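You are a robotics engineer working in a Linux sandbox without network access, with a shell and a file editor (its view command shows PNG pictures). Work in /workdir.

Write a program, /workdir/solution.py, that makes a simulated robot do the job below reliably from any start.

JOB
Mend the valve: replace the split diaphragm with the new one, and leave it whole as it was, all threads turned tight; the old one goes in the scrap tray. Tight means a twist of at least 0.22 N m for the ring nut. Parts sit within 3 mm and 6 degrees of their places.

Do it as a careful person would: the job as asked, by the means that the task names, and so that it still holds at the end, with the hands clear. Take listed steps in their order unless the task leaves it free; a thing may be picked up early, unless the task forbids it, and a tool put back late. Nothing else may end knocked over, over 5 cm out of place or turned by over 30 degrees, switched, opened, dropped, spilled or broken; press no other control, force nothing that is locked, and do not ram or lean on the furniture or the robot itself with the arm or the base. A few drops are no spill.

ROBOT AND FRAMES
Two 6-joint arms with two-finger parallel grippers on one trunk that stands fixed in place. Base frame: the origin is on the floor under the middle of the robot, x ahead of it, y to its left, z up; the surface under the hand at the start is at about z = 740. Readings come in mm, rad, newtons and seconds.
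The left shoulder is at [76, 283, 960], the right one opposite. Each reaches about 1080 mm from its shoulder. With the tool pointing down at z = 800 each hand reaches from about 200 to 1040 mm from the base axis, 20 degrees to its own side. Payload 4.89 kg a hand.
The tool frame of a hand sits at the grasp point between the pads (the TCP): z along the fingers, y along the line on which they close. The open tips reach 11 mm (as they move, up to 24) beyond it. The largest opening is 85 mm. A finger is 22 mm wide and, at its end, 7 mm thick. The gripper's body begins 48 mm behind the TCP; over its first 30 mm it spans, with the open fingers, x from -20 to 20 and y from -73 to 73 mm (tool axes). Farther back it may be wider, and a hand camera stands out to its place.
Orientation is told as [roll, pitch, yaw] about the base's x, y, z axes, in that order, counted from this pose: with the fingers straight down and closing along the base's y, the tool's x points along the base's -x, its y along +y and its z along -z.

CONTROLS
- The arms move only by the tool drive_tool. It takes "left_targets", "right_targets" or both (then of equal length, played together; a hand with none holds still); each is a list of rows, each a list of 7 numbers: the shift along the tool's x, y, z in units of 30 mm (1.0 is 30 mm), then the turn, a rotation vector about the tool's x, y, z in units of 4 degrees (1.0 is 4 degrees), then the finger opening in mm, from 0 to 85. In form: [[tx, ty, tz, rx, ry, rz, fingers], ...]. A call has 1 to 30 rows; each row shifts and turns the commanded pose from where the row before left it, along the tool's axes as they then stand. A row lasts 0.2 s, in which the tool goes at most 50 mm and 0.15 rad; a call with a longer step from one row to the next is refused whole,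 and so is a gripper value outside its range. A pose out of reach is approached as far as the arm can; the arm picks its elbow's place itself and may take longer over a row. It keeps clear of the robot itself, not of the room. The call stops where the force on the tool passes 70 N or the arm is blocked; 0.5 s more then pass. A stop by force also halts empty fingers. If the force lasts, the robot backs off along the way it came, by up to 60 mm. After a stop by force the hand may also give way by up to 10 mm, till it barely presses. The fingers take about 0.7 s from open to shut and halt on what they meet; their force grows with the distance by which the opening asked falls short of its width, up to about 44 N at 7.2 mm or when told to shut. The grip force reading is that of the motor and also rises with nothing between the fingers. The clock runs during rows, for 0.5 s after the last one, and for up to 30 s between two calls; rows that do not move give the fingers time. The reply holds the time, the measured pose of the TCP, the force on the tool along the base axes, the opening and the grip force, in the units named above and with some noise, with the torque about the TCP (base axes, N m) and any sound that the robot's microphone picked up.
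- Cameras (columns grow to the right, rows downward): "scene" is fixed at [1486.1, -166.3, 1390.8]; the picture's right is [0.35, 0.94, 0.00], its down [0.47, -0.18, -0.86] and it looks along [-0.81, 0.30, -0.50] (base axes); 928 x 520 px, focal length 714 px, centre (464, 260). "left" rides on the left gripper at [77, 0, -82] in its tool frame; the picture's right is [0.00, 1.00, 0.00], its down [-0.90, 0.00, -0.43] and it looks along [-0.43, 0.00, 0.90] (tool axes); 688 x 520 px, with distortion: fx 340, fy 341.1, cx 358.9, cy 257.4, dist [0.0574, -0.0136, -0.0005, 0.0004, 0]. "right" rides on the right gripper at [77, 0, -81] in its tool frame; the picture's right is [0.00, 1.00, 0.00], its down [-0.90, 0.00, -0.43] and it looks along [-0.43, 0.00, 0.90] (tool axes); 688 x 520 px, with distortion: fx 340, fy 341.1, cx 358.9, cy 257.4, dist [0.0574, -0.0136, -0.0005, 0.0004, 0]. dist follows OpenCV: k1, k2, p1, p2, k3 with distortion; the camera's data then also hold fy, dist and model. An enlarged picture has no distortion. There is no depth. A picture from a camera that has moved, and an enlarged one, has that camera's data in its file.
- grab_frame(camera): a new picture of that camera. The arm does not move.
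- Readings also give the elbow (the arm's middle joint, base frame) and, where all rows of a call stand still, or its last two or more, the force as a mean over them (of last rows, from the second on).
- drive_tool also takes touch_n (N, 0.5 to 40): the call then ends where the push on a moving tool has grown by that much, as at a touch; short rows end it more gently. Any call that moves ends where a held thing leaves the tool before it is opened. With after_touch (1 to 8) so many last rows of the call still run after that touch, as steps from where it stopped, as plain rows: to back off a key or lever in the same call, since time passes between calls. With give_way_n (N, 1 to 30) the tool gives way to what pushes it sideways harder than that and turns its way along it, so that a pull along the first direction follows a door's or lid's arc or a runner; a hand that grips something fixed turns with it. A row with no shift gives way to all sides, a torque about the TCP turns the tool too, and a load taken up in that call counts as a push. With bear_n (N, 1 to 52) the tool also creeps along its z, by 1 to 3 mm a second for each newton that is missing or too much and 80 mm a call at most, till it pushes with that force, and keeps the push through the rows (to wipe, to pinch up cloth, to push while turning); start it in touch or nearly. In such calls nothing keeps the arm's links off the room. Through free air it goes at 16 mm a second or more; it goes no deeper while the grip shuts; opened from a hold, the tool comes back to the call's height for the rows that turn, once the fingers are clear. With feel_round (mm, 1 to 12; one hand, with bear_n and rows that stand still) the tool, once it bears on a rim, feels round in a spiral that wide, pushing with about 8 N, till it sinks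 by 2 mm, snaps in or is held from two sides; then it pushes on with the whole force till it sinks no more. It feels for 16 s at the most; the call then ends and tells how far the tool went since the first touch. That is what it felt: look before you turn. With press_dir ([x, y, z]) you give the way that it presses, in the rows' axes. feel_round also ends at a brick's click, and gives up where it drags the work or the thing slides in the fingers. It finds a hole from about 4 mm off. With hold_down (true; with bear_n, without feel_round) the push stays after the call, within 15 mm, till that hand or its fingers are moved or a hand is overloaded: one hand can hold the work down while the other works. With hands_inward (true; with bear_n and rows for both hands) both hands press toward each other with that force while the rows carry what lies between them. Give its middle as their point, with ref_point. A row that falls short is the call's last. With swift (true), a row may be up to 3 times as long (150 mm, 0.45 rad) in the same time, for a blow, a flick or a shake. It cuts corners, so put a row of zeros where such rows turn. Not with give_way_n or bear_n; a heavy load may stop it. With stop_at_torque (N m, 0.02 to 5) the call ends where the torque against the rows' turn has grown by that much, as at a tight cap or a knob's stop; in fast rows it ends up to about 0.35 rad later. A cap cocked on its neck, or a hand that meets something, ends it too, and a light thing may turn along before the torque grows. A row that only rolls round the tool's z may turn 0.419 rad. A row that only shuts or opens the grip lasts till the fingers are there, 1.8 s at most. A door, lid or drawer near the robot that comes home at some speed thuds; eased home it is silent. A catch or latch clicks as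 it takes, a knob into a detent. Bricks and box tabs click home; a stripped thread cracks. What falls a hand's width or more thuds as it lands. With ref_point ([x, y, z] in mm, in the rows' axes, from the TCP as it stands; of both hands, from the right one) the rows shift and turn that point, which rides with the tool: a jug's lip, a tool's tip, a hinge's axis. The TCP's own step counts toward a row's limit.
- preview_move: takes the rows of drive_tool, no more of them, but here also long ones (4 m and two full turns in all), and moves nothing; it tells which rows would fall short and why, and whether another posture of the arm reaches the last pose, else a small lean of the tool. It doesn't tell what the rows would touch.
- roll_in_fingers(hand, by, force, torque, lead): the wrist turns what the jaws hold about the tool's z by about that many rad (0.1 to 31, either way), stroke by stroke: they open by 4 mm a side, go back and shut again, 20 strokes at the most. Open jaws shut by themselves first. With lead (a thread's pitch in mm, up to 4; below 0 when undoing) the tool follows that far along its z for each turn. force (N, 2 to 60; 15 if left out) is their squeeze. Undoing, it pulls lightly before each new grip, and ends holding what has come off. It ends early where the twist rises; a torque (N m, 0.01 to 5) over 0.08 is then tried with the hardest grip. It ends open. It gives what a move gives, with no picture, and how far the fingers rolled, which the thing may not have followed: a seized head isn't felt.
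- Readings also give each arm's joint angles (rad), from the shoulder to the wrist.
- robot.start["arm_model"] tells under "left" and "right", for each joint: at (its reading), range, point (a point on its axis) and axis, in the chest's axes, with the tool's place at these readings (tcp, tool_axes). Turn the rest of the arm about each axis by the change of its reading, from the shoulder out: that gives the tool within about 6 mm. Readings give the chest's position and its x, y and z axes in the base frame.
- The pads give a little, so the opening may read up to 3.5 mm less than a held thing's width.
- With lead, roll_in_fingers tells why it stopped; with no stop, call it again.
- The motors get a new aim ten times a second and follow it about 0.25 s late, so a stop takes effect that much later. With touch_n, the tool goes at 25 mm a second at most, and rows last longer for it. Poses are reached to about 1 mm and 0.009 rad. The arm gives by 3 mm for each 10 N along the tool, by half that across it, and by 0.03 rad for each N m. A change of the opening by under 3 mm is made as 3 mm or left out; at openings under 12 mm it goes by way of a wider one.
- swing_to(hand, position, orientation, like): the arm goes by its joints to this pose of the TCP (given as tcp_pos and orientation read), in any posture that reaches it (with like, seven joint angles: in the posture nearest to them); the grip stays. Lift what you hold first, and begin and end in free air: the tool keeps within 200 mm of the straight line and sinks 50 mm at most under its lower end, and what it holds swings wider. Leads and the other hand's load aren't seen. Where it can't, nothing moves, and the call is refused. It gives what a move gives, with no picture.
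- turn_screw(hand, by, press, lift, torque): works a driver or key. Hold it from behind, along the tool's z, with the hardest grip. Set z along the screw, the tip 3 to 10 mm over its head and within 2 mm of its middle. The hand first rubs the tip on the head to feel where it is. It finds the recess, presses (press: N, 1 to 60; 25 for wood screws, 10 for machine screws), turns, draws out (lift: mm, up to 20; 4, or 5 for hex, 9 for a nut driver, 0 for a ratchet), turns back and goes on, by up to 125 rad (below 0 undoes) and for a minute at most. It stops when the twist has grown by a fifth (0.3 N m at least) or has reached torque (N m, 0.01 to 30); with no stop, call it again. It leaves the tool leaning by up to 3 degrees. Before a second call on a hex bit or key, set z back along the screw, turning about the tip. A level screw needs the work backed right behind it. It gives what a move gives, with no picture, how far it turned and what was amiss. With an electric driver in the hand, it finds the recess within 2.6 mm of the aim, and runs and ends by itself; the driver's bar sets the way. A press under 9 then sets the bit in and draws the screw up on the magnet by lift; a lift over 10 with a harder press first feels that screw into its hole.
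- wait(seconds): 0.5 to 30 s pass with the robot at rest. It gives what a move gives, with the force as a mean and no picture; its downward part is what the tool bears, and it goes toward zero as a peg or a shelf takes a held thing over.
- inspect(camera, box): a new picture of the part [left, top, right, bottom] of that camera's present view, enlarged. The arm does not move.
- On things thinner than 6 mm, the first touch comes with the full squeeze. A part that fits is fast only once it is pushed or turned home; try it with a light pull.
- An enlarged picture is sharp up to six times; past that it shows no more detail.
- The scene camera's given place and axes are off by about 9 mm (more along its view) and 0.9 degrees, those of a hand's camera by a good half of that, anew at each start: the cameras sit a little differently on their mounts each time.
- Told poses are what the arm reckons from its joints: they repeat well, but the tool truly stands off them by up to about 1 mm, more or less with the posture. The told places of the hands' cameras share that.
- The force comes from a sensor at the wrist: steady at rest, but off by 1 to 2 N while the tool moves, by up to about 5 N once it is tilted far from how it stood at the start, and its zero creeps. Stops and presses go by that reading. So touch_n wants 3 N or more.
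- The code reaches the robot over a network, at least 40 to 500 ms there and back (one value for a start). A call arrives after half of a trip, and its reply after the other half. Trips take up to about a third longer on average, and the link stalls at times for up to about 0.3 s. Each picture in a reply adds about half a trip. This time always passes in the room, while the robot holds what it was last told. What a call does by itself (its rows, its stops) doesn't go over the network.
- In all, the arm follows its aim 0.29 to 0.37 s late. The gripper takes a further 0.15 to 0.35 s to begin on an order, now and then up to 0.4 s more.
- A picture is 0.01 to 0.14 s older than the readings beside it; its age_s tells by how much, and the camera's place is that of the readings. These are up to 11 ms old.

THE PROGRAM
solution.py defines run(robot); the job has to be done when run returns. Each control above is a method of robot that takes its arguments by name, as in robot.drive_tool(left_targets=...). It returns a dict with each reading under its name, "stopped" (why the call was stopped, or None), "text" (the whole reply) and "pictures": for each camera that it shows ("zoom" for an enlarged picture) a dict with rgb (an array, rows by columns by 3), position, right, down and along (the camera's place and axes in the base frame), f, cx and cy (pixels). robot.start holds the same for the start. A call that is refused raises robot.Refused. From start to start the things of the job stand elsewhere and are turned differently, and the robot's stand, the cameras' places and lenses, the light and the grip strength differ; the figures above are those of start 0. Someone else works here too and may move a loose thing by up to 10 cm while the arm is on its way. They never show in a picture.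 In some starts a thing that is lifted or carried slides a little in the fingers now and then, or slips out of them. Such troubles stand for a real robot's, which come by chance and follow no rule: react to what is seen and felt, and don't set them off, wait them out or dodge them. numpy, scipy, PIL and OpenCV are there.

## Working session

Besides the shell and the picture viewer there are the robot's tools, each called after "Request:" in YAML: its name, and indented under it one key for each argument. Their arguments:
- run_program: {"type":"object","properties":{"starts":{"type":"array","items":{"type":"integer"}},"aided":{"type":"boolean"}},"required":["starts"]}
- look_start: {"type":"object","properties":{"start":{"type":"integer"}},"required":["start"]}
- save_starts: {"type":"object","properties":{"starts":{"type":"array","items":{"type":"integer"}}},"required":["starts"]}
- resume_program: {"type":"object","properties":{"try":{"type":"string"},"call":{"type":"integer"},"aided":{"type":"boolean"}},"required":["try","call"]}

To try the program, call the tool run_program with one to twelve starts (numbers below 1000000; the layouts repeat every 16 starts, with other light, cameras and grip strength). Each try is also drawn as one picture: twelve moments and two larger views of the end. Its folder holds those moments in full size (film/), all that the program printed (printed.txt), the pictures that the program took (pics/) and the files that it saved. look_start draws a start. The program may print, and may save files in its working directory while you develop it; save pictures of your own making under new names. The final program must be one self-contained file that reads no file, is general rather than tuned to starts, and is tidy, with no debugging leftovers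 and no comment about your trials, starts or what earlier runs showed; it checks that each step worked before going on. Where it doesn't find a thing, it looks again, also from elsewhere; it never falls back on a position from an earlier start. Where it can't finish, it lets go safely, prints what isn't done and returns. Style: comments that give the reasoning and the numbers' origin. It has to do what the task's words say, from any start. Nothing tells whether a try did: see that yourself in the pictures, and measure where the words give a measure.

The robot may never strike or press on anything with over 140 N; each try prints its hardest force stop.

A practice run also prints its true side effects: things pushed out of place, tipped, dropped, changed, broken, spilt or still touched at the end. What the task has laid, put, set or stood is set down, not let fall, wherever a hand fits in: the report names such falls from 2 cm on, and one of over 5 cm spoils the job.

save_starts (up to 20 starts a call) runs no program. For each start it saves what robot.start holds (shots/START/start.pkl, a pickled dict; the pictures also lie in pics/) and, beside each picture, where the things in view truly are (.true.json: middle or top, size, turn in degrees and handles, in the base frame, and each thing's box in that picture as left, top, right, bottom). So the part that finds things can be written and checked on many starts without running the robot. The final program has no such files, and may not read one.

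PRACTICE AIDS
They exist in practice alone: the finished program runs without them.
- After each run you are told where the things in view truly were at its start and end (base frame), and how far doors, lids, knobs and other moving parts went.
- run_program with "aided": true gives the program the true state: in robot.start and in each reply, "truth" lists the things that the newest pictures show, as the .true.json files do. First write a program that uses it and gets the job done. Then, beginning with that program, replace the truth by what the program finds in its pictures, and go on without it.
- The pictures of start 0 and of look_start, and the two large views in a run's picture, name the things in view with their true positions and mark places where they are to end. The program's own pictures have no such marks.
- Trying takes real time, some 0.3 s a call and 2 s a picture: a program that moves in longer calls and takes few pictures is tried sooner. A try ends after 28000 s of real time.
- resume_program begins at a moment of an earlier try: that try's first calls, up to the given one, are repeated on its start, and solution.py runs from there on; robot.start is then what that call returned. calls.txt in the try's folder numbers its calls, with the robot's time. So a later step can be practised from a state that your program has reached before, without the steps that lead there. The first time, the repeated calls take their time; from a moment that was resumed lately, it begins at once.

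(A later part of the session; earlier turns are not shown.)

```bash
cd /workdir && cat src/40_bench.py
```

```text
class Part:
    """seat: height of its foot over the table when it is on the valve. band: the cylinder that the fingers take,
    as (from, to, diameter). tips: how far over its foot the fingertips come, so that they clear what it sits on.
    lying: its tilt when it lies on its side. rights: a tilt from which it surely drops back onto its foot, a third
    of its tipping angle. area: how much of its paint shows from above (mm2). Tilts are in degrees."""

    def __init__(self, name, shape, seat, band, tips, lying, rights, area):
        self.name, self.shape, self.seat, self.band, self.tips = name, shape, seat, band, tips
        self.lying, self.rights, self.area = lying, rights, area
        self.width = band[2]
        self.widths = self.width - 4, self.width + 2  # the pads give by up to 3.5 mm
        self.body = None  # where it was last seen or put; None while that isn't known
        self.lead = None  # where to start looking for it


# opening: of the fingers on their way in. last_lean: the lean at which the part is set down again.
# widths: between which the fingers come to rest if they have it.
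Grip = namedtuple("Grip", "pose opening last_lean widths")

VALVE_HEIGHT = 115  # of the cap's top over the table; this and the heights below are measured from pictures
NECK_FOOT = 42
SLIDE = 15  # room left under a carried part, which may slide down in the fingers
APPROACH = (0, 8, 16, 26, 40)  # heights over a grip at which the open hand has to be clear
YAWS = np.radians([0, -30, 30, -60, 60, -90, 90, -120, 120, -150, 150, -180])
LEANS = np.radians(np.arange(-45, 56, 5))  # beyond these the camera or the box opposite it meets the table


def around(angle):
    """An angle and those half a turn and a whole turn from it; the wrist's range decides between them."""
    return sorted(angle + np.pi * np.arange(-2, 3), key=abs)[:3]


class Bench:
    """What is known of the things on the table, and the grips, places and paths that follow from it."""

    def __init__(self, links):
        self.links = links
        self.table = 740.0  # as the task tells it, until the hand has felt the valve's height
        self.outline = None
        self.wall = np.inf  # the y of the wall against which the table stands
        self.base, self.tray, self.leaflet = base_sketch(), tray_sketch(), leaflet_sketch()
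        self.old = Part("split diaphragm", diaphragm_shape("brown"), 48, (4, 19.4, 13.8), 11.5, 120, 22, 650)
        self.new = Part("new diaphragm", diaphragm_shape("blue"), 48, (4, 19.4, 13.8), 11.5, 120, 22, 650)
        self.plunger = Part("plunger", PLUNGER, 67.5, (0, 26.4, 14), 4, 90, 8, 250)
        self.tube = Part("guide tube", TUBE, 52, (10, 47.4, 20.6), 16, 103, 11, 1100)
        self.nut = Part("ring nut", NUT, 46, (0, 19, 52.6), 2, 90, 22, 1900)
        self.coil = Part("coil", COIL, 65, (0, 36, 37.6), 8, 90, 15, 650)
        self.cap = Part("cap", CAP, 101, (0, 12.7, 27.8), 2, 90, 21, 600)
        self.order = [self.new, self.plunger, self.tube, self.nut, self.coil, self.cap]  # as on the leaflet
        self.parts = [self.old, *self.order]
        self.stack = [self.old, *self.order[1:]]  # what sits on the valve, from the bottom up
        self.clutter = []  # places where something stood that no part accounts for

    def on_axis(self, height):
        return np.array([*self.base.place[:2], self.table + height])

    def set_valve(self, place, table):
        self.table = table
        self.base.place = np.array([*place[:2], table])
        for part in self.stack:
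            part.body = Body(part.shape, self.on_axis(part.seat))

    def bodies(self, skip=None):
        known = [part.body for part in self.parts if part.body is not None and part is not skip]
        return [Body(NECK, self.on_axis(NECK_FOOT)), *known]

    def things(self, skip=None):
        """All that stands on the table, each with how unsure its place is (mm)."""
        things = [(thing, 0) for thing in self.bodies(skip) + self.base.boxes() + self.clutter]
        for sketch, doubt in ((self.tray, 1), (self.leaflet, 4)):
            things += [(box, doubt) for box in sketch.boxes()] if sketch.place is not None else []
        return things

    def near(self, point, skip):
        """The things that may hide something at this point."""
        return [thing for thing, _ in self.things(skip) if thing.distance(point) < 60 and thing not in self.clutter]

    def inside_table(self, place):
        return cv2.pointPolygonTest(self.outline, (float(place[0]), float(place[1])), True)

    def stands(self, part):
        return part.body is not None and part.body.tilt < 0.1 and abs(part.body.foot[2] - self.table) < 2

    def seated(self, part, body, loose=0.0):
        """Whether the body is at the part's place, or up to loose mm over it; with about half the task's tolerance."""
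        x, y, z = body.foot - self.on_axis(part.seat)
        return np.hypot(x, y) < 2 and -1.8 < z < 1.5 + loose and body.tilt < 0.07

    def in_tray(self, part):
        if part.body is None or self.tray.place is None:
            return False
        x, y, z = (part.body.middle - self.tray.place) @ turn(self.tray.yaw * UP)
        return abs(x) < 42 and abs(y) < 30 and z < 20

    def relief(self, centre, radius, skip):
        """A function that gives the height of whatever is topmost under points near the centre."""
        cell = 1.5
        size = int(2 * radius / cell) + 1
        heights = np.full((size, size), self.table, np.float32)

        def cells(points):
            return tuple(np.clip((points[..., i] - centre[i] + radius) / cell, 0, size - 1).astype(int) for i in (0, 1))

        for thing, _ in self.things(skip):
            if thing not in self.clutter and thing.distance(np.array([*centre[:2], thing.middle[2]])) < 20 + 1.5 * radius:
                points = thing.surface(1)
                points = points[np.abs(points[:, :2] - centre[:2]).max(axis=1) < radius]
                np.maximum.at(heights, cells(points), points[:, 2])
        return lambda points: heights[cells(points)]

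    def clear(self, poses, points, things, room):
        """Whether the arm reaches these poses with its links and these points of the tool frame clear of things."""
        for pose in poses:
            links = self.links.points(pose)
            if links is None or links[:, 1].max() > self.wall - Links.RADIUS - 35:
                return False
            world = pose[:3] + points @ tool_axes(pose).T
            world = world[np.argsort(world[:, 2])]
            if world[0, 2] < self.table + room or world[:, 1].max() > self.wall - 50:
                return False
            for thing, doubt in things:
                low = world[:np.searchsorted(world[:, 2], thing.top + room + doubt)]
                if len(low) and thing.distance(low).min() < room + doubt:
                    return False
                if links[:, 2].min() < thing.top + 80 and thing.distance(links).min() < Links.RADIUS + 10 + doubt:
                    return False
        return True

    def route(self, start, goal, opening, load):
        """Up, over and down, as low as there is room, since a part that slips then has the least way to fall."""
        points, things = hand_points(opening), self.things()
        if load is not None:
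            points = np.vstack([points, load.surface(5), load.surface(5) + [0, 0, SLIDE]])

        def lifted(pose, level):
            pose = raised(pose, level - pose[2])
            while pose[2] > self.table and not self.links.reaches(raised(pose, 3)):
                pose = raised(pose, -5)
            return pose

        # If the straight way is barred, go round by a point nearer to the robot or farther to its right.
        detours = [[]] + [[(start + goal) / 2 + [x, y, 0, 0, 0]] for x, y in ((-120, 0), (0, -120), (-150, -200))]
        for detour in detours:
            for level in max(start[2], goal[2]) + np.arange(0, 220, 8):
                path = [lifted(pose, level) for pose in (start, *detour, goal)]
                poses = sum((steps_between(a, b, 12, 0.12) for a, b in zip(path, path[1:])), [])
                if (self.clear(poses, points, things, 8)
                        and self.clear(steps_between(path[-1], goal, 12, 1), points, things, 1)):
                    return [*path, goal]
        raise Setback("the hand has no free way there")

    def viewpoints(self, target, heights, count, skip):
        """Up to count poses from which the camera sees the target past everything else, from well apart."""
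        things = self.things()
        hiding = [thing for thing, _ in self.things(skip) if isinstance(thing, Box) or thing.distance(target) > 12]

        def sees(pose):
            sight = np.linspace(target, pose[:3] + tool_axes(pose) @ CAMERA, 40)[4:]
            return (self.links.reaches(raised(pose, 10)) and self.clear([pose], hand_points(85), things, 12)
                    and all(thing.distance(sight).min() > 3 for thing in hiding))

        options = []
        for yaw in YAWS:
            poses = (make_pose(target + [-back * np.cos(yaw), -back * np.sin(yaw), height], yaw)
                     for back in (0, 40, 80, 120) for height in heights)
            options += islice(filter(sees, poses), 1)
        chosen = []

        def merit(pose):
            apart = min([np.pi / 2] + [abs(wrapped(pose[3] - other[3])) for other in chosen])
            return apart - 0.1 * abs(pose[3]) - 0.003 * np.linalg.norm(pose[:3] - target)

        for _ in range(min(count, len(options))):
            chosen.append(max(options, key=merit))
        return chosen

    def can_grip(self, part, pose, opening):
        """Whether the open hand gets down to this pose, and then shuts on the part's band alone."""
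        things = self.things()
        return (self.clear([pose], hand_points(part.width + 3), things, 0.8)
                and self.clear([raised(pose, up) for up in APPROACH], hand_points(opening), things, 1))

    def straight_grip(self, part):
        """A grip in which the tool's z runs along the part's axis, or None."""
        body = part.body
        heading = np.arctan2(body.axis[1], body.axis[0])
        if body.tilt < 0.06:
            angles = [(yaw, 0) for yaw in YAWS]
        else:
            angles = [(yaw, body.tilt * np.cos(yaw - heading)) for yaw in around(heading) if body.tilt < 0.7]
        for opening in (part.width + 14, part.width + 7):
            for yaw, lean in angles:
                pose = make_pose(body.at(part.tips + tip_reach(part.width)), yaw, lean)
                if self.can_grip(part, pose, opening):
                    return Grip(pose, opening, 0.0, part.widths)
        return None

    def slanted_grip(self, part):
        """A grip for a part that lies or is hard to get at, or None.
        The hand takes it leaning one way and puts it down leaning the other, which turns it by up to 100 degrees.
        Best is to stand it up; else to lay it on its side for a second go; else just to move it into the open."""
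        body = part.body
        aims = [(0, 0), (part.rights / 2, 0.3), (part.rights, 0.6), (part.lying, 3)]
        options = []
        for yaw in YAWS if np.sin(body.tilt) < 0.06 else around(np.arctan2(body.axis[1], body.axis[0])):
            tilt = np.arctan2(body.axis[:2] @ [np.cos(yaw), np.sin(yaw)], body.axis[2])
            turns = [(wrapped(side * np.radians(aim) - tilt), cost) for aim, cost in aims for side in {-1, 1}]
            options += [(cost + max(abs(lean), abs(lean + by)) + 0.02 * abs(yaw), yaw, lean, lean + by)
                        for by, cost in {*turns, (0, 6)} for lean in LEANS if LEANS[0] <= lean + by <= LEANS[-1]]
        for _, yaw, lean, last_lean in sorted(options):
            for pose in self.pad_places(part, yaw, lean, last_lean):
                for opening in (2 * part.shape.radius + 14, part.width + 7):
                    if self.can_grip(part, pose, opening):
                        return Grip(pose, opening, last_lean, part.widths)
        return None

    def loose_grip(self, part):
        """Where the band can't be had, the fingers take the part any way that there is room for, by its ends or
        askew, only to move it into the open. It may swivel between them till its slimmest side lies against them."""
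        body, things, others = part.body, self.things(), self.things(part)
        surface, slimmest = body.surface(3), round(min(part.width, part.shape.height))
        heading = np.arctan2(body.axis[1], body.axis[0])
        yaws = sorted(np.radians(np.arange(-180, 181, 15)), key=lambda yaw: abs(np.sin(2 * (yaw - heading))))
        for lean, yaw in product(sorted(LEANS[::3], key=abs), yaws):
            axes = tool_axes(make_pose(UP, yaw, lean))
            across = (surface - body.middle) @ axes[:, 1]
            opening = int(np.ptp(across)) + 8
            for depth, aside in product((10, 6, 3), (0, -7, 7)):  # of its middle within the pads
                offset = [aside, -(across.max() + across.min()) / 2, tip_reach(slimmest) - depth]
                pose = make_pose(body.middle - axes @ offset, yaw, lean)
                if (self.clear([pose], hand_points(slimmest), others, 0.8)
                        and self.clear([raised(pose, up) for up in APPROACH], hand_points(opening), things, 1)):
                    return Grip(pose, opening, lean, (2, opening))
        return None

    def pad_places(self, part, yaw, lean, last_lean):
        """A few poses in which the pads cover enough of the part's band and stay off the table, both as they take
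        it and as they put it down."""
        axes, last_axes = tool_axes(make_pose(UP, yaw, lean)), tool_axes(make_pose(UP, yaw, last_lean))
        tip, hand = tip_reach(part.width), hand_points(part.width)
        middle = part.body.at(sum(part.band[:2]) / 2)
        load = part.body.moved(axes.T, -middle @ axes)
        offsets = np.insert(grid(np.array([0, tip - 8]), 22, 1.5), 1, 0, axis=1)  # of the band's middle from the TCP
        band = offsets[:, None] + np.array([load.at(h) for h in np.arange(part.band[0] + 0.5, part.band[1])])
        covered = ((np.abs(band[..., 0]) < 11) & (band[..., 2] < tip) & (band[..., 2] > tip - 37)).sum(axis=1)
        gap = np.minimum(middle[2] - offsets @ axes[2] + (hand @ axes[2]).min() - self.table,
                         (hand @ last_axes[2]).min() - offsets @ last_axes[2] - (load.surface(3) @ last_axes[2]).min())
        merit = np.where((covered >= 7) & (gap > 1.3), np.minimum(covered, 14) + 1.5 * np.minimum(gap, 4), 0.0)
        poses = []
        while merit.max() > 0 and len(poses) < 5:
            best = offsets[merit.argmax()]
            poses.append(make_pose(middle - axes @ best, yaw, lean))
            merit[np.linalg.norm(offsets - best, axis=1) < 3] = 0
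        return poses

    def resting_pose(self, load, spots, lean, yaw, opening):
        """A pose in which the held body rests on one of the spots, with room to let go; and that spot."""
        things, surface = self.things(), load.surface(3)
        for spot in spots:
            for other in sorted(YAWS, key=lambda other: abs(other - yaw)):
                axes = tool_axes(make_pose(UP, other, lean))
                pose = make_pose(spot - [*(axes @ load.middle)[:2], (surface @ axes[2]).min()], other, lean)
                if self.clear([raised(pose, up) for up in (7, 20, 40, 70)], hand_points(opening), things, 7):
                    return pose, spot
        raise Setback("there is no free place to put it down")

    def free_spots(self, part, gap, spare):
        """Places on the table in front of the valve, the nearest first. They are at least gap mm from everything,
        well away from the leaflet and the table's edge, and spare mm within the reach of the upright hand."""
        near = self.base.place + [-110, -40, 0]
        spots = level_grid(near, 450, 10)
        for thing, doubt in self.things():
            spots = spots[thing.distance(spots + 3 * UP) > part.shape.radius + gap + 10 * doubt]
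        for spot in spots[np.argsort(np.linalg.norm(spots - near, axis=1))]:
            beyond = make_pose(spot + spare * unit(spot - self.links.shoulder) * [1, 1, 0] + 100 * UP)
            if self.inside_table(spot) > 130 and self.links.reaches(beyond):
                yield spot
```

```bash
cd /workdir && sed -n 1,300p src/50_job.py
```

```text
class Eyes:
    """Takes the pictures, and keeps each camera's error and how it renders the table."""

    def __init__(self, robot, arm):
        self.robot, self.arm = robot, arm
        self.mounts = {"scene": np.zeros(6), arm.side: np.zeros(6)}
        self.table_colours = {}
        self.first = View(robot.start["pictures"][arm.side], np.zeros(6)), arm.place, arm.axes

    def view(self, camera, picture):
        view = View(picture, self.mounts[camera], self.table_colours.get(camera))
        hand = finger_boxes(self.arm.width, self.arm.place, self.arm.axes)
        hand += [Box(box.middle - box.half, box.middle + box.half, self.arm.place, self.arm.axes)
                 for box in HAND_BOXES[:None if camera == "scene" else 1]]
        view.usable &= 1 - view.covered_by(hand)
        links = self.arm.links.points(self.arm.pose)
        if camera == "scene" and links is not None:
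            for point in links:
                cv2.circle(view.usable, np.rint(view.project(point)).astype(int), int(55 * view.scale(point)), 0, -1)
        return view

    def wide(self, camera):
        return self.view(camera, self.robot.grab_frame(camera=camera)["pictures"][camera])

    def close(self, point, radius):
        """An enlarged picture from the hand, of what lies within radius of the point."""
        view, place, axes = self.first
        view.correct(self.mounts[self.arm.side])
        point = place + axes @ ((point - self.arm.place) @ self.arm.axes)  # the camera rides with the tool
        half = max(radius * view.scale(point), 45)  # six times is as sharp as it gets
        size = np.array(view.usable.shape[::-1])
        middle = np.clip(view.project(point), 20, size - 20)
        box = [int(v) for v in (*np.maximum(middle - half, 0), *np.minimum(middle + half, size))]
        return self.view(self.arm.side, self.robot.inspect(camera=self.arm.side, box=box)["pictures"]["zoom"])

    def learn_table(self, camera, view, centre):
        """Most of what lies within a hand's length or two of the centre is bare table."""
        view.table_colour = self.table_colours[camera] = view.colour_at(level_grid(centre, 200, 10))

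    def calibrate(self, views, foot):
        """The fixed stack, seen from all round, gives both its place and the hand camera's error: the one stays
        while the other turns with the wrist. Returns the place of its foot."""
        def level(points):
            return np.full(points.shape[:-1], foot[2])

        for view in views:
            view.correct(np.zeros(6))
        seen = [search(STACK, [view], grid(foot, 22, 1), [UP], level, 2, 1)[0].foot[:2] for view in views]
        rates = np.vstack([np.hstack([np.eye(2), -view.axes[:2, :2]]) for view in views])
        start = np.linalg.lstsq(rates, np.concatenate(seen), rcond=None)[0]
        foot, mount = np.array([*start[:2], foot[2]]), np.array([*start[2:], 0, 0, 0, 0])
        spreads = [20, 20, 5, 5, 5, 0.01, 0.01, 0.01]  # the task gives about 5 mm and half a degree for the camera
        for reach in (3, 3, 2, 2, 1.5, 1.5, 1, 1, 0.7, 0.5, 0.3, 0.3, 0.3):
            for view in views:
                view.correct(mount)
            equations = [edge_equations(view, Body(STACK, foot), (), reach) for view in views]
            step = solve_step(equations, [0, 1, *range(6, 12)], reach, spreads, np.r_[0, 0, mount])
            foot, mount = foot + [*step[:2], 0], mount + step[2:]
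        if min(votes.mean() for _, _, votes in equations) < 0.4:
            raise Setback("the pictures of the valve don't agree")
        self.mounts[self.arm.side] = mount
        return foot


THREAD_PITCH = 2.0  # the nut rises 6 mm in the three turns that free it
THREAD_RISE = 6.3  # where it sits before its thread takes
SNAP = 32  # N: the cap snaps on and off at about 20, and push fits need 30 at the most
TIGHT = 0.35  # N m: over the 0.22 asked by more than the wrist's reading wanders


class Job:
    """Each step looks first, acts, and looks again; what comes next always follows from what was last seen."""

    def __init__(self, robot):
        self.robot, self.arm = robot, Arm(robot, "left")  # the valve stands beyond the right arm's reach
        self.eyes, self.bench = Eyes(robot, self.arm), Bench(self.arm.links)
        self.ready = self.checked = self.shaken = False
        self.nut_tight = True
        self.holding = self.grip = None
        self.setbacks = Counter()

    # Moving and looking

    def go(self, goal):
        self.arm.move(*self.bench.route(self.arm.pose, goal, round(self.arm.opening or self.arm.width), self.arm.load))

    def views_of(self, point, radius, count, skip=None):
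        """Enlarged pictures of a place from up to count sides."""
        poses = self.bench.viewpoints(point, np.array([25, 45, 75, 110]) + radius, count, skip)
        if poses and self.arm.opening < 85:
            self.arm.set_fingers(85)
        views = []
        for pose in sorted(poses, key=lambda pose: abs(pose[3] - self.arm.pose[3])):
            self.go(pose)
            views.append(self.eyes.close(point, radius))
        return views

    def overview(self, point):
        """The hand camera's whole picture from high over a place, or None if the hand can't get there."""
        for pose in self.bench.viewpoints(np.array([*point[:2], self.bench.table + 120]), (130, 100, 70), 1, None):
            if self.arm.opening < 85:
                self.arm.set_fingers(85)
            self.go(pose)
            return self.eyes.wide(self.arm.side)
        return None

    def survey(self, view=None):
        """Someone may have moved the leaflet or the tray, by up to 100 mm."""
        bench, view = self.bench, view or self.eyes.wide("scene")
        if bench.leaflet.place is None:
            bench.leaflet.watch(view, level_grid(bench.base.place + [0, 150, 0], 300, 100), 72, 3)
        else:
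            bench.leaflet.watch(view, level_grid(bench.leaflet.place, 100, 100), 72, 3)
        red = view.patches("red", bench.table + 12, 8000)[:3]
        bench.tray.watch(view, [np.array([*place[:2], bench.table]) for place in red], 45, 2)

    # Getting ready

    def spot_valve(self, view):
        """The foot of the stack in a wide picture, or None. Its drawings on the leaflet have the wrong size."""
        foot = self.bench.table + self.bench.nut.seat
        guesses = [search(STACK, [view], grid(place, 30, 2.5), [UP], lambda p: np.full(p.shape[:-1], foot), 2.5, 1)[0]
                   for place in view.patches("yellow", foot + 37, 700)[:6]]
        matches = [Match(guess, [view], (), (5, 5, 1), 0.01) for guess in guesses]
        best = max((match for match in matches if match.likely), key=lambda match: match.score, default=None)
        return best and np.array([*best.body.foot[:2], foot])

    def first_sight(self):
        """A camera and a wide picture of it that shows the valve, with the foot of its stack: from the scene
        camera, or else from the hand as it passes high over the table."""
        front = np.array([700, 80, self.bench.table])  # the middle of what the left hand reaches
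        for camera, place in (("scene", None), ("scene", (480, 60)), ("left", (680, 60)), ("left", (640, 220))):
            if place:
                self.arm.move(make_pose((*place, self.bench.table + 330)))
            view = self.eyes.wide(camera)
            self.eyes.learn_table(camera, view, front)
            foot = self.spot_valve(view)
            if foot is not None:
                return camera, view, foot
        raise Setback("the valve is nowhere to be seen")

    def trace_table(self, view):
        """The table's outline, as far as the picture shows it; the things on it join what they cut apart."""
        bench = self.bench
        view.expect([])
        bare = cv2.morphologyEx(np.uint8(view.paint("table") > 0.4), cv2.MORPH_OPEN, np.ones((7, 7)))
        view.expect(thing for thing, _ in bench.things())
        labels = cv2.connectedComponents(bare | cv2.dilate(view.known, np.ones((15, 15))))[1] * bare
        pixels = np.argwhere(labels == np.bincount(labels[bare > 0]).argmax())[:, ::-1]
        bench.outline = cv2.convexHull(np.float32(view.cast(cv2.convexHull(np.int32(pixels))[:, 0], bench.table)[:, :2]))
        bench.wall = bench.outline[..., 1].max()

    def get_ready(self):
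        bench, arm, eyes = self.bench, self.arm, self.eyes
        camera, view, foot = self.first_sight()
        bench.set_valve(foot, bench.table)
        self.survey(view)
        above = self.overview(foot - [40, 0, 0])
        eyes.learn_table(arm.side, above, bench.base.place - [0, 100, 0])
        foot = self.spot_valve(above)
        if foot is None:
            raise Setback("the hand's camera doesn't show the valve")
        bench.set_valve(foot, bench.table)

        # Three quarter turns fix the camera sideways; a higher and an oblique view fix its depth and its tilt.
        views, cap_top = [], bench.on_axis(VALVE_HEIGHT)
        for offset, yaw in (((-45, -20, 95), 0), ((0, 0, 45), -90), ((0, 0, 45), 150), ((0, 0, 45), 75), ((0, 0, 40), 0)):
            self.go(make_pose(cap_top + offset, np.radians(yaw)))
            views.append(eyes.close(bench.on_axis(85), 52))
        foot = eyes.calibrate(views, foot)

        # The shut fingertips feel the cap's top, which gives every height; the pictures alone can't.
        arm.set_fingers(0)
        arm.move(make_pose((*foot[:2], cap_top[2] + tip_reach(0) + 12)))
        touched = arm.touch_down(raised(arm.pose, -26), 3, row=1)
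        table = arm.place[2] - tip_reach(0) - VALVE_HEIGHT
        arm.move(raised(arm.pose, 25))
        if not touched:
            raise Setback("the fingers didn't find the valve's cap")
        foot = eyes.calibrate(views, np.array([*foot[:2], table + bench.nut.seat]))
        bench.set_valve(foot, table)

        # The scene camera is turned till it shows the valve where it is now known to be. The first picture, in
        # which the arm hid least, then gives the table, the leaflet and the tray anew.
        seen = self.spot_valve(view) if camera == "scene" else None
        if seen is not None:
            eyes.mounts[camera][3:] += np.cross(*(unit((place - view.eye) @ view.axes) for place in (seen, foot)))
        view.correct(eyes.mounts[camera])
        above.correct(eyes.mounts[arm.side])
        bench.leaflet.place = bench.tray.place = None
        self.survey(view)
        self.trace_table(view)
        bench.base.yaw = bench.base.best(above, bench.base.place, 1, bench.base.yaws, 2)[2]
        bench.leaflet.sharpen(above)
        bench.tray.sharpen(above)
        blue = [place for place in view.patches("blue", table + 10, bench.new.area) if bench.inside_table(place) > 15]
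        bench.new.lead = blue[0] if blue else bench.base.place
        self.ready = True

    # Finding parts

    def note(self, part, body):
        """Keeps a seen pose, made exact where the part can only be standing straight."""
        if part is self.bench.coil and body.axis[2] < 0:  # its two ends are alike
            body = Body.about(body.shape, body.middle, -body.axis)
        if body.tilt < 0.06:
            body = Body.about(body.shape, body.middle, UP)
        part.body, part.lead = body, body.middle

    def lose(self, part):
        if part in self.bench.stack:
            self.bench.stack.remove(part)
        part.body = None

    def confirm(self, part, count=2):
        """Whether the part shows where it is thought to be. If not, it counts as lost."""
        bench, body = self.bench, part.body
        part.lead = body.middle
        views = self.views_of(body.middle, max(part.shape.radius, part.shape.height / 2) + 14, count, part)
        # Off the valve it may be the other way up, which hardly shows in the outline of some parts.
        guesses = [body] if part in bench.stack else [body, Body.about(body.shape, body.middle, -body.axis)]
        matches = [best_along(guess, UP, (0, 3, -3, 7), views, bench.near(body.middle, part), 1.5)
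                   for guess in guesses if views]
        match = max(matches, key=lambda match: match.score, default=None)
        if not (match and match.good):
            self.lose(part)
        elif part not in bench.stack:
            self.note(part, match.body)
        elif not bench.seated(part, match.body, THREAD_RISE + 1 if part is bench.nut else 0):
            self.lose(part)
        elif part is bench.nut:
            part.body = Body(NUT, [*bench.base.place[:2], match.body.foot[2]])
        return part.body is not None

    def leads(self, part):
        """Places that are worth a close look: patches of the part's paint and where it was last; then the valve
        and the tray, on which a patch doesn't stand out; then patches anywhere else on the table."""
        bench = self.bench
        sweep = [place for place in grid(part.lead, 600, 190) if bench.inside_table(place) > 110]
        for index, vantage in enumerate([part.lead, *sorted(sweep, key=lambda p: np.linalg.norm(p - part.lead[:2]))[1:]]):
            view = self.overview(vantage)
            if view:
                view.expect(thing for thing, _ in bench.things(part))
                for paint in {"black", "yellow"} if part is bench.coil else part.shape.paints[:1]:
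                    patches = view.patches(paint, bench.table + 12, part.area)
                    yield from [place for place in patches if bench.inside_table(place) > 15][:3]
            if index == 0:
                yield part.lead
                yield bench.base.place
                axes = turn(bench.base.yaw * UP)
                yield from (bench.base.place + axes @ [x, y, 0] for x in (-55, 0, 55) for y in (-42, 42))
                if bench.tray.place is not None:
                    yield from (bench.tray.place + turn(bench.tray.yaw * UP) @ [x, 0, 0] for x in (-25, 25))

    def examine(self, part, place):
        """The part's best match within 36 mm of a place, whichever way up it is and whatever it rests on."""
        bench, size = self.bench, max(part.shape.radius, part.shape.height / 2)
        point = np.array([*place[:2], min(bench.relief(place, 5, part)(place[:2]), bench.table + 85) + 12])
        views = self.views_of(point, 36 + size, 3, part)
        if not views:
            return None
        for other in bench.parts:  # in falling, it may have knocked a neighbour aside
            if other not in bench.stack and other.body is not None and np.linalg.norm(other.body.middle - point) < 45:
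                if not Match(other.body, views, bench.near(point, other), (1, 1, 1), 0.03).good:
                    self.lose(other)
        ground, others = bench.relief(place, 50 + 1.5 * size, part), bench.near(point, part)
        for view in views:
            view.expect(others)
        tilts = (0, 20, 45, 70, part.lying, 135, 160, 180)
        matches = [best_match(part.shape, views, grid(place, 36, 2.5), directions(tilts), ground, others)]
        if np.linalg.norm(place[:2] - bench.base.place[:2]) < 36:
            seat = Body(part.shape, bench.on_axis(part.seat))
            matches.append(best_along(seat, UP, (0, 3, 6, 9), views, others, 1.5))
        return max(matches, key=lambda match: match.score)

    def find(self, part):
        """Leaves the part's pose freshly measured, from two sides at least: one picture alone would confuse
        its height with its distance."""
        if part.body is not None and self.confirm(part):
            return
        self.survey()
        tried = []
        for place in self.leads(part):
            if all(np.linalg.norm(place[:2] - other[:2]) > 15 for other in tried):
                tried.append(place)
                match = self.examine(part, place)
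                if match and match.likely:
                    lead, part.body = part.lead, match.body
                    if self.confirm(part):
                        return
                    part.lead = lead
        raise Setback(f"the {part.name} is nowhere to be seen")

    def gauge_load(self):
        """Measures how far the held part has slid in the fingers."""
        part, arm, body = self.holding, self.arm, self.arm.held()
        view = self.eyes.close(body.middle + 6 * arm.axes[:, 2], max(part.shape.radius, part.shape.height / 2) + 18)
        slides = np.arange(-3, part.shape.height - part.tips, 3)
```

```bash
cd /workdir && sed -n 300,600p src/50_job.py; cat dev/hooks.py dev/inject.py dev/build.sh dev/sum.sh
```

```text
        slides = np.arange(-3, part.shape.height - part.tips, 3)
        match = best_along(body, arm.axes[:, 2], slides, [view], self.bench.near(body.middle, part), 0.3)
        if match.support > 0.4:
            arm.load = arm.load.moved(np.eye(3), UP * ((match.body.middle - body.middle) @ arm.axes[:, 2]))

    # Handling parts

    def take_hold(self, part, grip):
        arm, pose, opening = self.arm, grip.pose, grip.opening
        over = raised(pose, np.clip(part.body.top + 8 - pose[2] + tip_reach(opening), 15, 50))
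        self.go(raised(over, 8))
        arm.set_fingers(opening)
        arm.move(over)
        arm.settle(over)
        if arm.touch_down(pose, 5, row=2.5) and arm.place[2] > pose[2] + 2:
            arm.move(over)
            raise Setback(f"the fingers met something on their way down to the {part.name}")
        arm.set_fingers(0)
        if not grip.widths[0] < arm.width < grip.widths[1]:
            arm.set_fingers(opening)
            arm.move(over)
            raise Setback(f"the fingers didn't shut on the {part.name}")

    def pick(self, part, grip):
        """Takes the part and lifts it loose."""
        arm, bench = self.arm, self.bench
        self.take_hold(part, grip)
        load = part.body.moved(arm.axes.T, -arm.place @ arm.axes)
        load = load.moved(np.eye(3), [0, -load.at(sum(part.band[:2]) / 2)[1], 0])  # the fingers centre it
        if part is bench.nut and bench.seated(part, part.body, THREAD_RISE - 3):
            self.nut_tight = False
            if not any("still held" in arm.roll(by=-31, lead=-THREAD_PITCH) for _ in range(4)):
                raise Setback("the ring nut doesn't come off")
        self.lose(part)
        self.holding, self.grip, arm.load = part, grip, load
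        force = SNAP if part is bench.cap else 10  # all other parts are loose
        if arm.feel_to(raised(arm.pose, 3 + GIVE * force), force):
            raise Setback(f"the {part.name} is caught on something")

    def carry(self, goal):
        """Lifts first. If the fingers have closed in meanwhile, the part has slid to a narrower place and hangs low."""
        arm = self.arm
        arm.move(self.bench.route(arm.pose, goal, round(arm.width), arm.load)[0])
        if arm.width < self.grip.widths[0]:
            self.gauge_load()
        self.go(goal)

    def let_go(self, opening):
        arm, part = self.arm, self.holding
        body, self.holding = arm.held(), None
        part.lead = body.middle
        arm.set_fingers(opening)
        arm.move(raised(arm.pose, np.clip(body.top + 15 - arm.place[2] + tip_reach(opening), 20, 60)))

    def still_free(self, spot):
        """Whether a last look shows the place as it was planned with: bare table, or the tray's middle."""
        bench, part = self.bench, self.holding
        if part is bench.old:
            view = self.eyes.wide(self.arm.side)
            self.survey()
            bench.tray.sharpen(view)
            return np.linalg.norm(spot[:2] - bench.tray.place[:2]) < 2.5
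        view = self.eyes.close(spot, part.shape.radius + 30)
        view.usable &= 1 - view.covered_by(self.arm.held().moved(np.eye(3), -down * UP) for down in (-3, 5, SLIDE))
        pixels = view.project(level_grid(spot, part.shape.radius + 15, 2))
        foreign = (view.paint("table")[view.index(pixels)] < 0.1) & view.shows(pixels)
        if foreign.sum() * 4 < 100:  # mm2; the plunger's top, the smallest thing here, has 150
            return True
        bench.clutter.append(Box((-20, -20, 0), (20, 20, 30), view.cast(pixels[foreign].mean(axis=0), spot[2])))
        return False

    def put_away(self, lean=0.0):
        """Sets the held part down: the old diaphragm in the tray, any other on the nearest free place."""
        arm, bench, part = self.arm, self.bench, self.holding
        upright = (tool_axes(make_pose(UP, 0, lean)) @ arm.load.axis)[2] > 0.998
        opening = round(max(arm.width, 0 if upright else 2 * part.shape.radius)) + 14
        for _ in range(4):
            if part is bench.old:
                spots = [bench.tray.place + 4 * UP]
            else:
                # A part that is left lying needs room for a slanted hand, whose wrist is 170 mm farther out.
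                spots = bench.free_spots(part, 40, 60) if upright else bench.free_spots(part, 80, 180)
            pose, spot = bench.resting_pose(arm.load, spots, lean, arm.pose[3], opening)
            self.carry(raised(pose, 65))
            if self.still_free(spot):
                break
        else:
            raise Setback(f"there is no free place for the {part.name}")
        arm.move(raised(arm.pose, spot[2] + SLIDE + 8 - arm.held().surface(3)[:, 2].min()))
        arm.touch_down(raised(pose, -6), 3)
        middle = arm.held().middle
        self.let_go(opening)
        if upright:
            part.body = Body(part.shape, [*middle[:2], spot[2]])
            self.confirm(part, 1)

    # The steps

    def clear_away(self, part, again=False):
        """Brings a part from the valve, or from wherever it has got to, to where it can wait."""
        bench = self.bench
        if not again:
            self.find(part)
            if self.put_by(part):
                return
        self.survey()
        if part is bench.old and bench.tray.place is None:
            self.look_for_tray()
        grip = bench.straight_grip(part) or bench.slanted_grip(part) or bench.loose_grip(part)
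        if grip is None:
            raise Setback(f"there is no room to take hold of the {part.name}")
        self.pick(part, grip)
        self.put_away(grip.last_lean)

    def look_for_tray(self):
        for vantage in ((650, 50), (500, 150), (800, 0)):
            view = self.overview(vantage)
            if view:
                self.survey(view)
            if self.bench.tray.place is not None:
                return
        raise Setback("the scrap tray is nowhere to be seen")

    def fit(self, part):
        """Puts the next part onto the valve."""
        arm, bench = self.arm, self.bench
        self.find(part)
        self.survey()
        grip = bench.straight_grip(part)
        if grip is None:
            return self.clear_away(part, again=True)
        self.pick(part, grip)
        seat = bench.on_axis(part.seat + (THREAD_RISE if part is bench.nut else 0))
        homes = (make_pose(seat - tool_axes(make_pose(UP, yaw)) @ arm.load.foot, yaw) for yaw in YAWS)
        home = next((pose for pose in homes if bench.clear([pose], hand_points(grip.opening), bench.things(), 0.5)), None)
        if home is None:
            raise Setback("there is no room for the hand at the valve")
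        top = max(body.top for body in bench.bodies() if np.linalg.norm(body.foot[:2] - seat[:2]) < 5)
        over = raised(home, top - seat[2] + SLIDE + 4)
        self.carry(over)
        arm.settle(over)
        if not self.push_home(home, seat):
            arm.move(over)
            raise Setback(f"the {part.name} doesn't go home")
        self.let_go(grip.opening)
        part.body = Body(part.shape, seat)
        bench.stack.append(part)
        if not self.confirm(part):
            raise Setback(f"the {part.name} doesn't sit as it should")

    def push_home(self, home, seat):
        """Every fit has a chamfer of 1.5 mm, along which a firm push guides the part; the cap has to snap on.
        Where the hand stops short, a picture tells whether the part has slid in the fingers or is caught on a rim."""
        arm, snaps = self.arm, self.holding is self.bench.cap
        force = SNAP if snaps else 10
        for _ in range(3):
            deep = raised(home, -6 - GIVE * force)
            arm.touch_down(deep, force, row=2)
            if arm.held().foot[2] > seat[2] + 1:
                self.gauge_load()
            if arm.held().foot[2] < seat[2] + 1.3:
                if not snaps:
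                    return True
                fast = arm.feel_to(raised(arm.pose, 8), 4, row=0.8)  # a light pull tells whether it has snapped on
                arm.touch_down(deep, force, row=2)
                if fast:
                    return True
            arm.feel_round()
            home = make_pose((*arm.place[:2], home[2]), home[3])
        return False

    def tighten(self, nut):
        """The twist also rises when the nut is cocked on its thread, so it has to end as low as it stood at first."""
        arm, bench = self.arm, self.bench
        self.survey()
        grip = bench.straight_grip(nut)
        if grip is None:
            raise Setback("there is no room to turn the ring nut")
        self.take_hold(nut, grip)
        twisted = any("torque asked" in arm.roll(by=31, lead=THREAD_PITCH, torque=TIGHT) for _ in range(4))
        arm.set_fingers(grip.opening)
        arm.move(raised(arm.pose, 25))
        nut.body = Body(NUT, bench.on_axis(nut.seat))
        self.nut_tight = self.confirm(nut) and twisted and bench.seated(nut, nut.body)
        if not self.nut_tight:
            if twisted:
                self.lose(nut)  # it comes off again and starts afresh
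            raise Setback("the ring nut isn't tight yet")

    def check(self, part):
        """After a fall, or at the end: is what was last put in place still there?"""
        self.shaken = False
        if not self.confirm(part):
            self.shaken = True

    def put_by(self, part):
        return self.bench.in_tray(part) if part is self.bench.old else self.bench.stands(part)

    def next_step(self):
        bench, stack = self.bench, self.bench.stack
        stripping = bench.old in stack
        due = bench.order[len(stack)] if not stripping and len(stack) < len(bench.order) else None
        if not self.ready:
            return self.get_ready,
        # A part that is hard to find may lie under another lost one, so they take turns.
        lost = [part for part in bench.parts if part.body is None]
        if lost:
            return self.find, min(lost, key=lambda part: self.setbacks[f"the {part.name} is nowhere to be seen"])
        astray = [part for part in bench.parts if part not in stack and part is not due and not self.put_by(part)]
        if astray:
            return self.clear_away, max(astray, key=lambda part: part.body.middle[2])
        if self.shaken and stack:
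            return self.check, stack[-1]
        if stripping:
            return self.clear_away, stack[-1]
        if bench.nut in stack and not self.nut_tight:
            return self.tighten, bench.nut
        if due:
            return self.fit, due
        if not self.checked:
            self.checked = True
            return self.check, bench.old
        return None

    def recover(self, setback):
        """Leaves the hand empty and off the work."""
        arm, part = self.arm, self.holding
        if isinstance(setback, Slipped):
            self.holding, self.shaken = None, True
            part.lead = arm.place
            self.robot.wait(seconds=3)  # till it has come to rest
        elif part:
            try:
                self.put_away(arm.pose[4])
            except Slipped as slipped:
                return self.recover(slipped)
            except Setback:
                arm.touch_down(raised(arm.pose, -150), 3)
                self.let_go(arm.width + 14)
        arm.drive(steps_between(arm.pose, raised(arm.pose, 30), 10, 1))

    def work(self):
        """Twelve moves and the nut make the job; the limits leave room for several mishaps."""
        for _ in range(90):
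            step = self.next_step()
            if step is None:
                return
            try:
                step[0](*step[1:])
            except Setback as setback:
                slipped = isinstance(setback, Slipped)
                what = f"the {self.holding.name} slipped out of the fingers" if slipped else str(setback)
                print(f"Setback: {what}.")
                self.recover(setback)
                self.setbacks[what] += 1
                if self.setbacks[what] > (6 if slipped else 3):
                    return

    def undone(self):
        bench = self.bench
        if not self.ready:
            return ["the valve hasn't been touched"]
        left = [f"the {part.name} isn't on the valve" for part in bench.order if part not in bench.stack]
        left += [] if bench.in_tray(bench.old) else ["the split diaphragm isn't in the scrap tray"]
        return left + ([] if self.nut_tight else ["the ring nut isn't tight"])

    def withdraw(self):
        if self.ready:
            self.go(make_pose(self.bench.base.place + [-220, -80, 290]))


def run(robot):
    idle = Arm(robot, "right")  # it would be in the left arm's way, and in the scene camera's
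    idle.move(make_pose((450, -450, max(idle.place[2], 1050))))
    job = Job(robot)
    try:
        job.work()
        job.withdraw()
    except (Setback, robot.Refused) as trouble:
        print(f"Stopped: {trouble}.")
    undone = job.undone()
    print("Not done: " + "; ".join(undone) + "." if undone else "The valve is mended.")


# ---------------- development hooks (never part of the final file) ----------------
import pickle as _pk, time as _tm, traceback as _tb, copy as _cp, zlib as _zl
np.set_printoptions(precision=1, suppress=True, linewidth=200)
_LOG = open('log.txt', 'w'); _J = []; _T = {}; _N = [0]
_NAMES = {'coil': 'solenoid coil', 'cap': 'retaining cap'}
def _log(*a): print(*a, file=_LOG, flush=True)
def _truth(part): return _T.get(_NAMES.get(part.name, part.name))
def _desc(b): return 'None' if b is None else f'{b.middle} t{np.degrees(b.tilt):.0f}'
def _cmp(part):
    t = _truth(part)
    return '' if t is None else f" truth {[int(v) for v in t['centre']]} t{t['tilt']}"
def _bare(v):
    v = _cp.copy(v); v._maps = {}; v.rgb = cv2.imencode('.jpg', v.rgb, [1, 97])[1]; v.usable = cv2.imencode('.png', v.usable)[1]; v.known = cv2.imencode('.png', v.known)[1]
    return v.__dict__
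def _plain(t):
    if isinstance(t, Body): return ('B', next(n for n in ('CAP', 'COIL', 'NUT', 'TUBE', 'PLUNGER', 'NECK', 'STACK', None) if n is None or globals()[n] is t.shape) or t.shape.paints[0], t.foot, t.axis)
    return ('X', t.half, t.middle, t.axes)
def _state(j):
    b = j.bench
    return dict(table=b.table, outline=b.outline, wall=b.wall, sk=[(s.place, s.yaw) for s in (b.base, b.tray, b.leaflet)], stack=[p.name for p in b.stack],
                parts={p.name: (p.body and (p.body.foot, p.body.axis), p.lead) for p in b.parts}, clutter=[_plain(c) for c in b.clutter], truth=dict(_T),
                pose=j.arm.pose, opening=j.arm.opening, width=j.arm.width, load=j.arm.load and _plain(j.arm.load), holding=j.holding and j.holding.name)
def _dump(name, **k): _pk.dump(dict(state=_state(_J[0]), **k), open(f'{name}_{_N[0]}.pkl', 'wb'))
class _Spy:
    def __init__(s, robot): s._r = robot; s.start = robot.start; s.Refused = robot.Refused; s.clock = 0; s._take(robot.start)
    def _take(s, r):
        for t in r.get('truth') or []:
            if 'centre' not in t: continue
            o = _T.get(t['name'])
            if o and _J and np.linalg.norm(np.subtract(o['centre'], t['centre'])) > 4:
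                p = [p for p in _J[0].bench.parts if _NAMES.get(p.name, p.name) == t['name']]
                if not p or (p[0].body is not None and np.linalg.norm(p[0].body.middle - t['centre']) > 6):
                    _log(f"    !! #{_N[0]} {t['name']} moved {o['centre']} y{o['yaw']} -> {t['centre']} y{t['yaw']} t{t['tilt']}")
            _T[t['name']] = t
        s.clock = r.get('clock', s.clock)
    def __getattr__(s, name):
        f = getattr(s._r, name)
        def call(**k):
            r = f(**k); _N[0] += 1; s._take(r)
            heard = [l for l in r['text'].split('\n') if 'heard' in l or 'rolled' in l]
            if (r.get('stopped') and 'changed by as much' not in r['stopped']) or heard:
                _log(f"    #{_N[0]} {name} t={s.clock:.0f} p={r.get('left_tcp_pos')} F={r.get('left_ft_force')} w={r.get('left_grip_width')} {(r.get('stopped') or '')[:90]} {heard}")
            return r
        return call
def _wrap(cls, name, after, before=None):
    f = getattr(cls, name)
    def g(self, *a, **k):
        if before: before(self, *a)
        r = f(self, *a, **k)
        if after: after(self, r, *a)
        return r
    setattr(cls, name, g)
def _step(j, r):
    _J[:] = [j]
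    if r: _log(f"#{_N[0]} t={j.robot.clock:.0f} cpu={_tm.process_time():.0f} {r[0].__name__} {r[1].name if r[1:] else ''}")
_wrap(Job, 'next_step', _step)
def _sk(name): return [(t['centre'], t['yaw']) for t in [_T.get(name)] if t]
_wrap(Job, 'get_ready', lambda j, r: _log('   valve', j.bench.base.place, 'yaw', np.degrees(j.bench.base.yaw), _cmp(j.bench.cap), 'mount', j.eyes.mounts['left'][:3], np.degrees(j.eyes.mounts['left'][3:]), 'wall', round(j.bench.wall), '\n   leaflet', j.bench.leaflet.place, round(np.degrees(j.bench.leaflet.yaw)), _sk('leaflet'), 'tray', j.bench.tray.place, round(np.degrees(j.bench.tray.yaw)), _sk('scrap tray')))
_LASTV = []
_wrap(Job, 'views_of', lambda j, r, *a: _LASTV.__setitem__(slice(None), r))
_wrap(Eyes, 'wide', lambda e, v, c: _LASTW.__setitem__(slice(None), [v])); _LASTW = []
_OFF = {}
def _surveyed(j, r, *a):
    if not j.ready: return
    for s, name, back in ((j.bench.leaflet, 'leaflet', 96), (j.bench.tray, 'scrap tray', 0)):
        t = _T.get(name)
        if t:
            d = 999 if s.place is None else np.linalg.norm((s.place + turn(s.yaw * UP) @ [0, back, 0] - t['centre'])[:2])
            if abs(d - _OFF.get(name, 0)) > 12:
                _OFF[name] = d; _log(f"    ?? #{_N[0]} {name} off by {d:.0f}: {s.place} y{np.degrees(s.yaw):.0f} truth {t['centre']} y{t['yaw']}")
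                if d > 20: _dump('survey', views=[_bare(v) for v in _LASTW])
_wrap(Job, 'survey', _surveyed)
_ba = best_along; _M = []
def best_along(body, way, shifts, views, others, play):
    m = _ba(body, way, shifts, views, others, play); _M.append(m)
    return m
def _ms():
    s = ' | '.join(f"t{np.degrees(m.body.tilt):.0f} s{m.support:.2f} c{m.colour:.2f} sc{m.score:.0f}" for m in _M); _M.clear(); return s
_CB = []
def _confirmed(j, r, p, *a):
    t = _truth(p); b = p.body
    wrong = t and b is not None and (np.linalg.norm(b.middle - t['centre']) > 4.5 or (p.name != 'coil' and abs(np.degrees(b.tilt) - t['tilt']) > 12))
    _log(f"   #{_N[0]} {'WRONG' if wrong else 'ok' if r else 'NOT confirmed'} {p.name} {_desc(b)}{_cmp(p)} n={len(_LASTV)} [{_ms()}]")
    if wrong or not r: _dump('confirm', part=p.name, guess=_CB[0], views=[_bare(v) for v in _LASTV])
_wrap(Job, 'confirm', _confirmed, lambda j, p, *a: (_M.clear(), _CB.__setitem__(slice(None), [_plain(p.body)])))
def _examined(j, m, p, place):
    _log(f'   #{_N[0]} examine {place}', m and f'{_desc(m.body)} sup={m.support:.2f} col={m.colour:.2f} sc={m.score:.0f}', _cmp(p), f'n={len(_LASTV)}')
    t = _truth(p)
    if t and np.linalg.norm(place[:2] - t['centre'][:2]) < 36: _dump('examine', part=p.name, place=place, views=[_bare(v) for v in _LASTV])
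_wrap(Job, 'examine', _examined)
_wrap(Job, 'gauge_load', lambda j, r: _log(f'   #{_N[0]} gauged {_desc(j.arm.held())}{_cmp(j.holding)} [{_ms()}]'))
_wrap(Job, 'take_hold', lambda j, r, p, g: _log(f'   #{_N[0]} hold yaw={np.degrees(g.pose[3]):.0f} lean={np.degrees(g.pose[4]):.0f}->{np.degrees(g.last_lean):.0f} {"LOOSE " if g.widths[0] == 2 else ""}off={j.arm.place - g.pose[:3]} w={j.arm.width}'))
_wrap(Job, 'let_go', None, lambda j, o: _log(f'   #{_N[0]} let go {_desc(j.arm.held())}{_cmp(j.holding)} lean={np.degrees(j.arm.pose[4]):.0f}'))
_wrap(Job, 'still_free', lambda j, r, s: None if r else _log(f'   #{_N[0]} spot {s} not free'))
def _setback(j, s):
    _log(f'   #{_N[0]} SETBACK {s} at {j.arm.place} {(j.arm.stopped or "")[:80]} astray={j.arm.astray}')
    if not isinstance(s, Slipped): _dump('setback', text=str(s), trace=_tb.format_exc())
_wrap(Job, 'recover', None, _setback)
_run = run
def run(robot):
    try: _run(_Spy(robot))
    except Exception: print(_tb.format_exc()[-1500:]); _log(_tb.format_exc())
    _log('end', _N[0], 'calls, cpu', _tm.process_time())
    import resource; _log('end', _N[0], 'calls, cpu', round(_tm.process_time()), 'rss', resource.getrusage(resource.RUSAGE_SELF).ru_maxrss // 1024)


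# ---------------- practice only: let parts fall on purpose, to exercise the recovery ----------------
_P_DROP, _MAX_DROPS = 0.55, 7
_RNG = []; _DROPS = Counter(); _LEFT = [None]
def _picked(j, r, part, grip):
    if not _RNG: _RNG.append(np.random.default_rng(int(abs(sum(j.robot.start['left_tcp_pos'])) * 1000) + _SEED))
    go = _RNG[0].random() < _P_DROP and _DROPS[part.name] < 2 and sum(_DROPS.values()) < _MAX_DROPS
    _LEFT[0] = _RNG[0].uniform(15, 110) if go else None
_SEED = 1
_wrap(Job, 'pick', _picked)
_drive = Arm.drive
def _drive2(self, poses, **options):
    if self.load is None or _LEFT[0] is None or options: return _drive(self, poses, **options)
    way = np.cumsum(np.linalg.norm(np.diff([self.pose[:3]] + [p[:3] for p in poses], axis=0), axis=1))
    k = int(np.searchsorted(way, _LEFT[0]))
    if k >= len(poses):
        _LEFT[0] -= way[-1]; return _drive(self, poses)
    _LEFT[0] = None; part = _J[0].holding; _DROPS[part.name] += 1
    rows = []
    for i, pose in enumerate((poses + poses[-1:] * 12)[:k + 3] + [(poses + poses[-1:] * 12)[k + 2]] * 8):
        (place, axes), self.aim = self.aim, (pose[:3], tool_axes(pose))
        twist = Rotation.from_matrix(axes.T @ self.aim[1]).as_rotvec(degrees=True)
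        rows.append([float(v) for v in (*(pose[:3] - place) @ axes / 30, *twist / 4, min(85, self.width + 14) if k <= i < k + 5 else 0)])
    _log(f'   #{_N[0]} INJECT {part.name}')
    for first in range(0, len(rows), 30): r = self.robot.drive_tool(left_targets=rows[first:first + 30])
    r = self.robot.drive_tool(left_targets=[[0] * 7] * 3)
    self.read(r, sync=True)
    return True
Arm.drive = _drive2
#!/bin/bash
# build.sh [extra dev files]: solution.py = src/*.py + extras
cd /workdir; cat src/*.py "$@" > solution.py; python -c "import ast;ast.parse(open('solution.py').read())"; python -m pyflakes solution.py 2>/dev/null | head; wc -l solution.py
#!/bin/bash
# sum.sh NNN : short report of the logs of a run
cd /workdir/runs; for d in $(ls -d $1_start* | sort -t t -k3 -n); do echo "== $d: $(tail -1 $d/log.txt) | $(tail -1 $d/printed.txt)"; grep -E "INJECT|SETBACK|WRONG|NOT conf|!!|\?\?|Traceback|not free|LOOSE|gauged|blocked" $d/log.txt | grep -v "ring nut moved.*80[0-9].0\]" | cut -c1-${2:-190}; done
```

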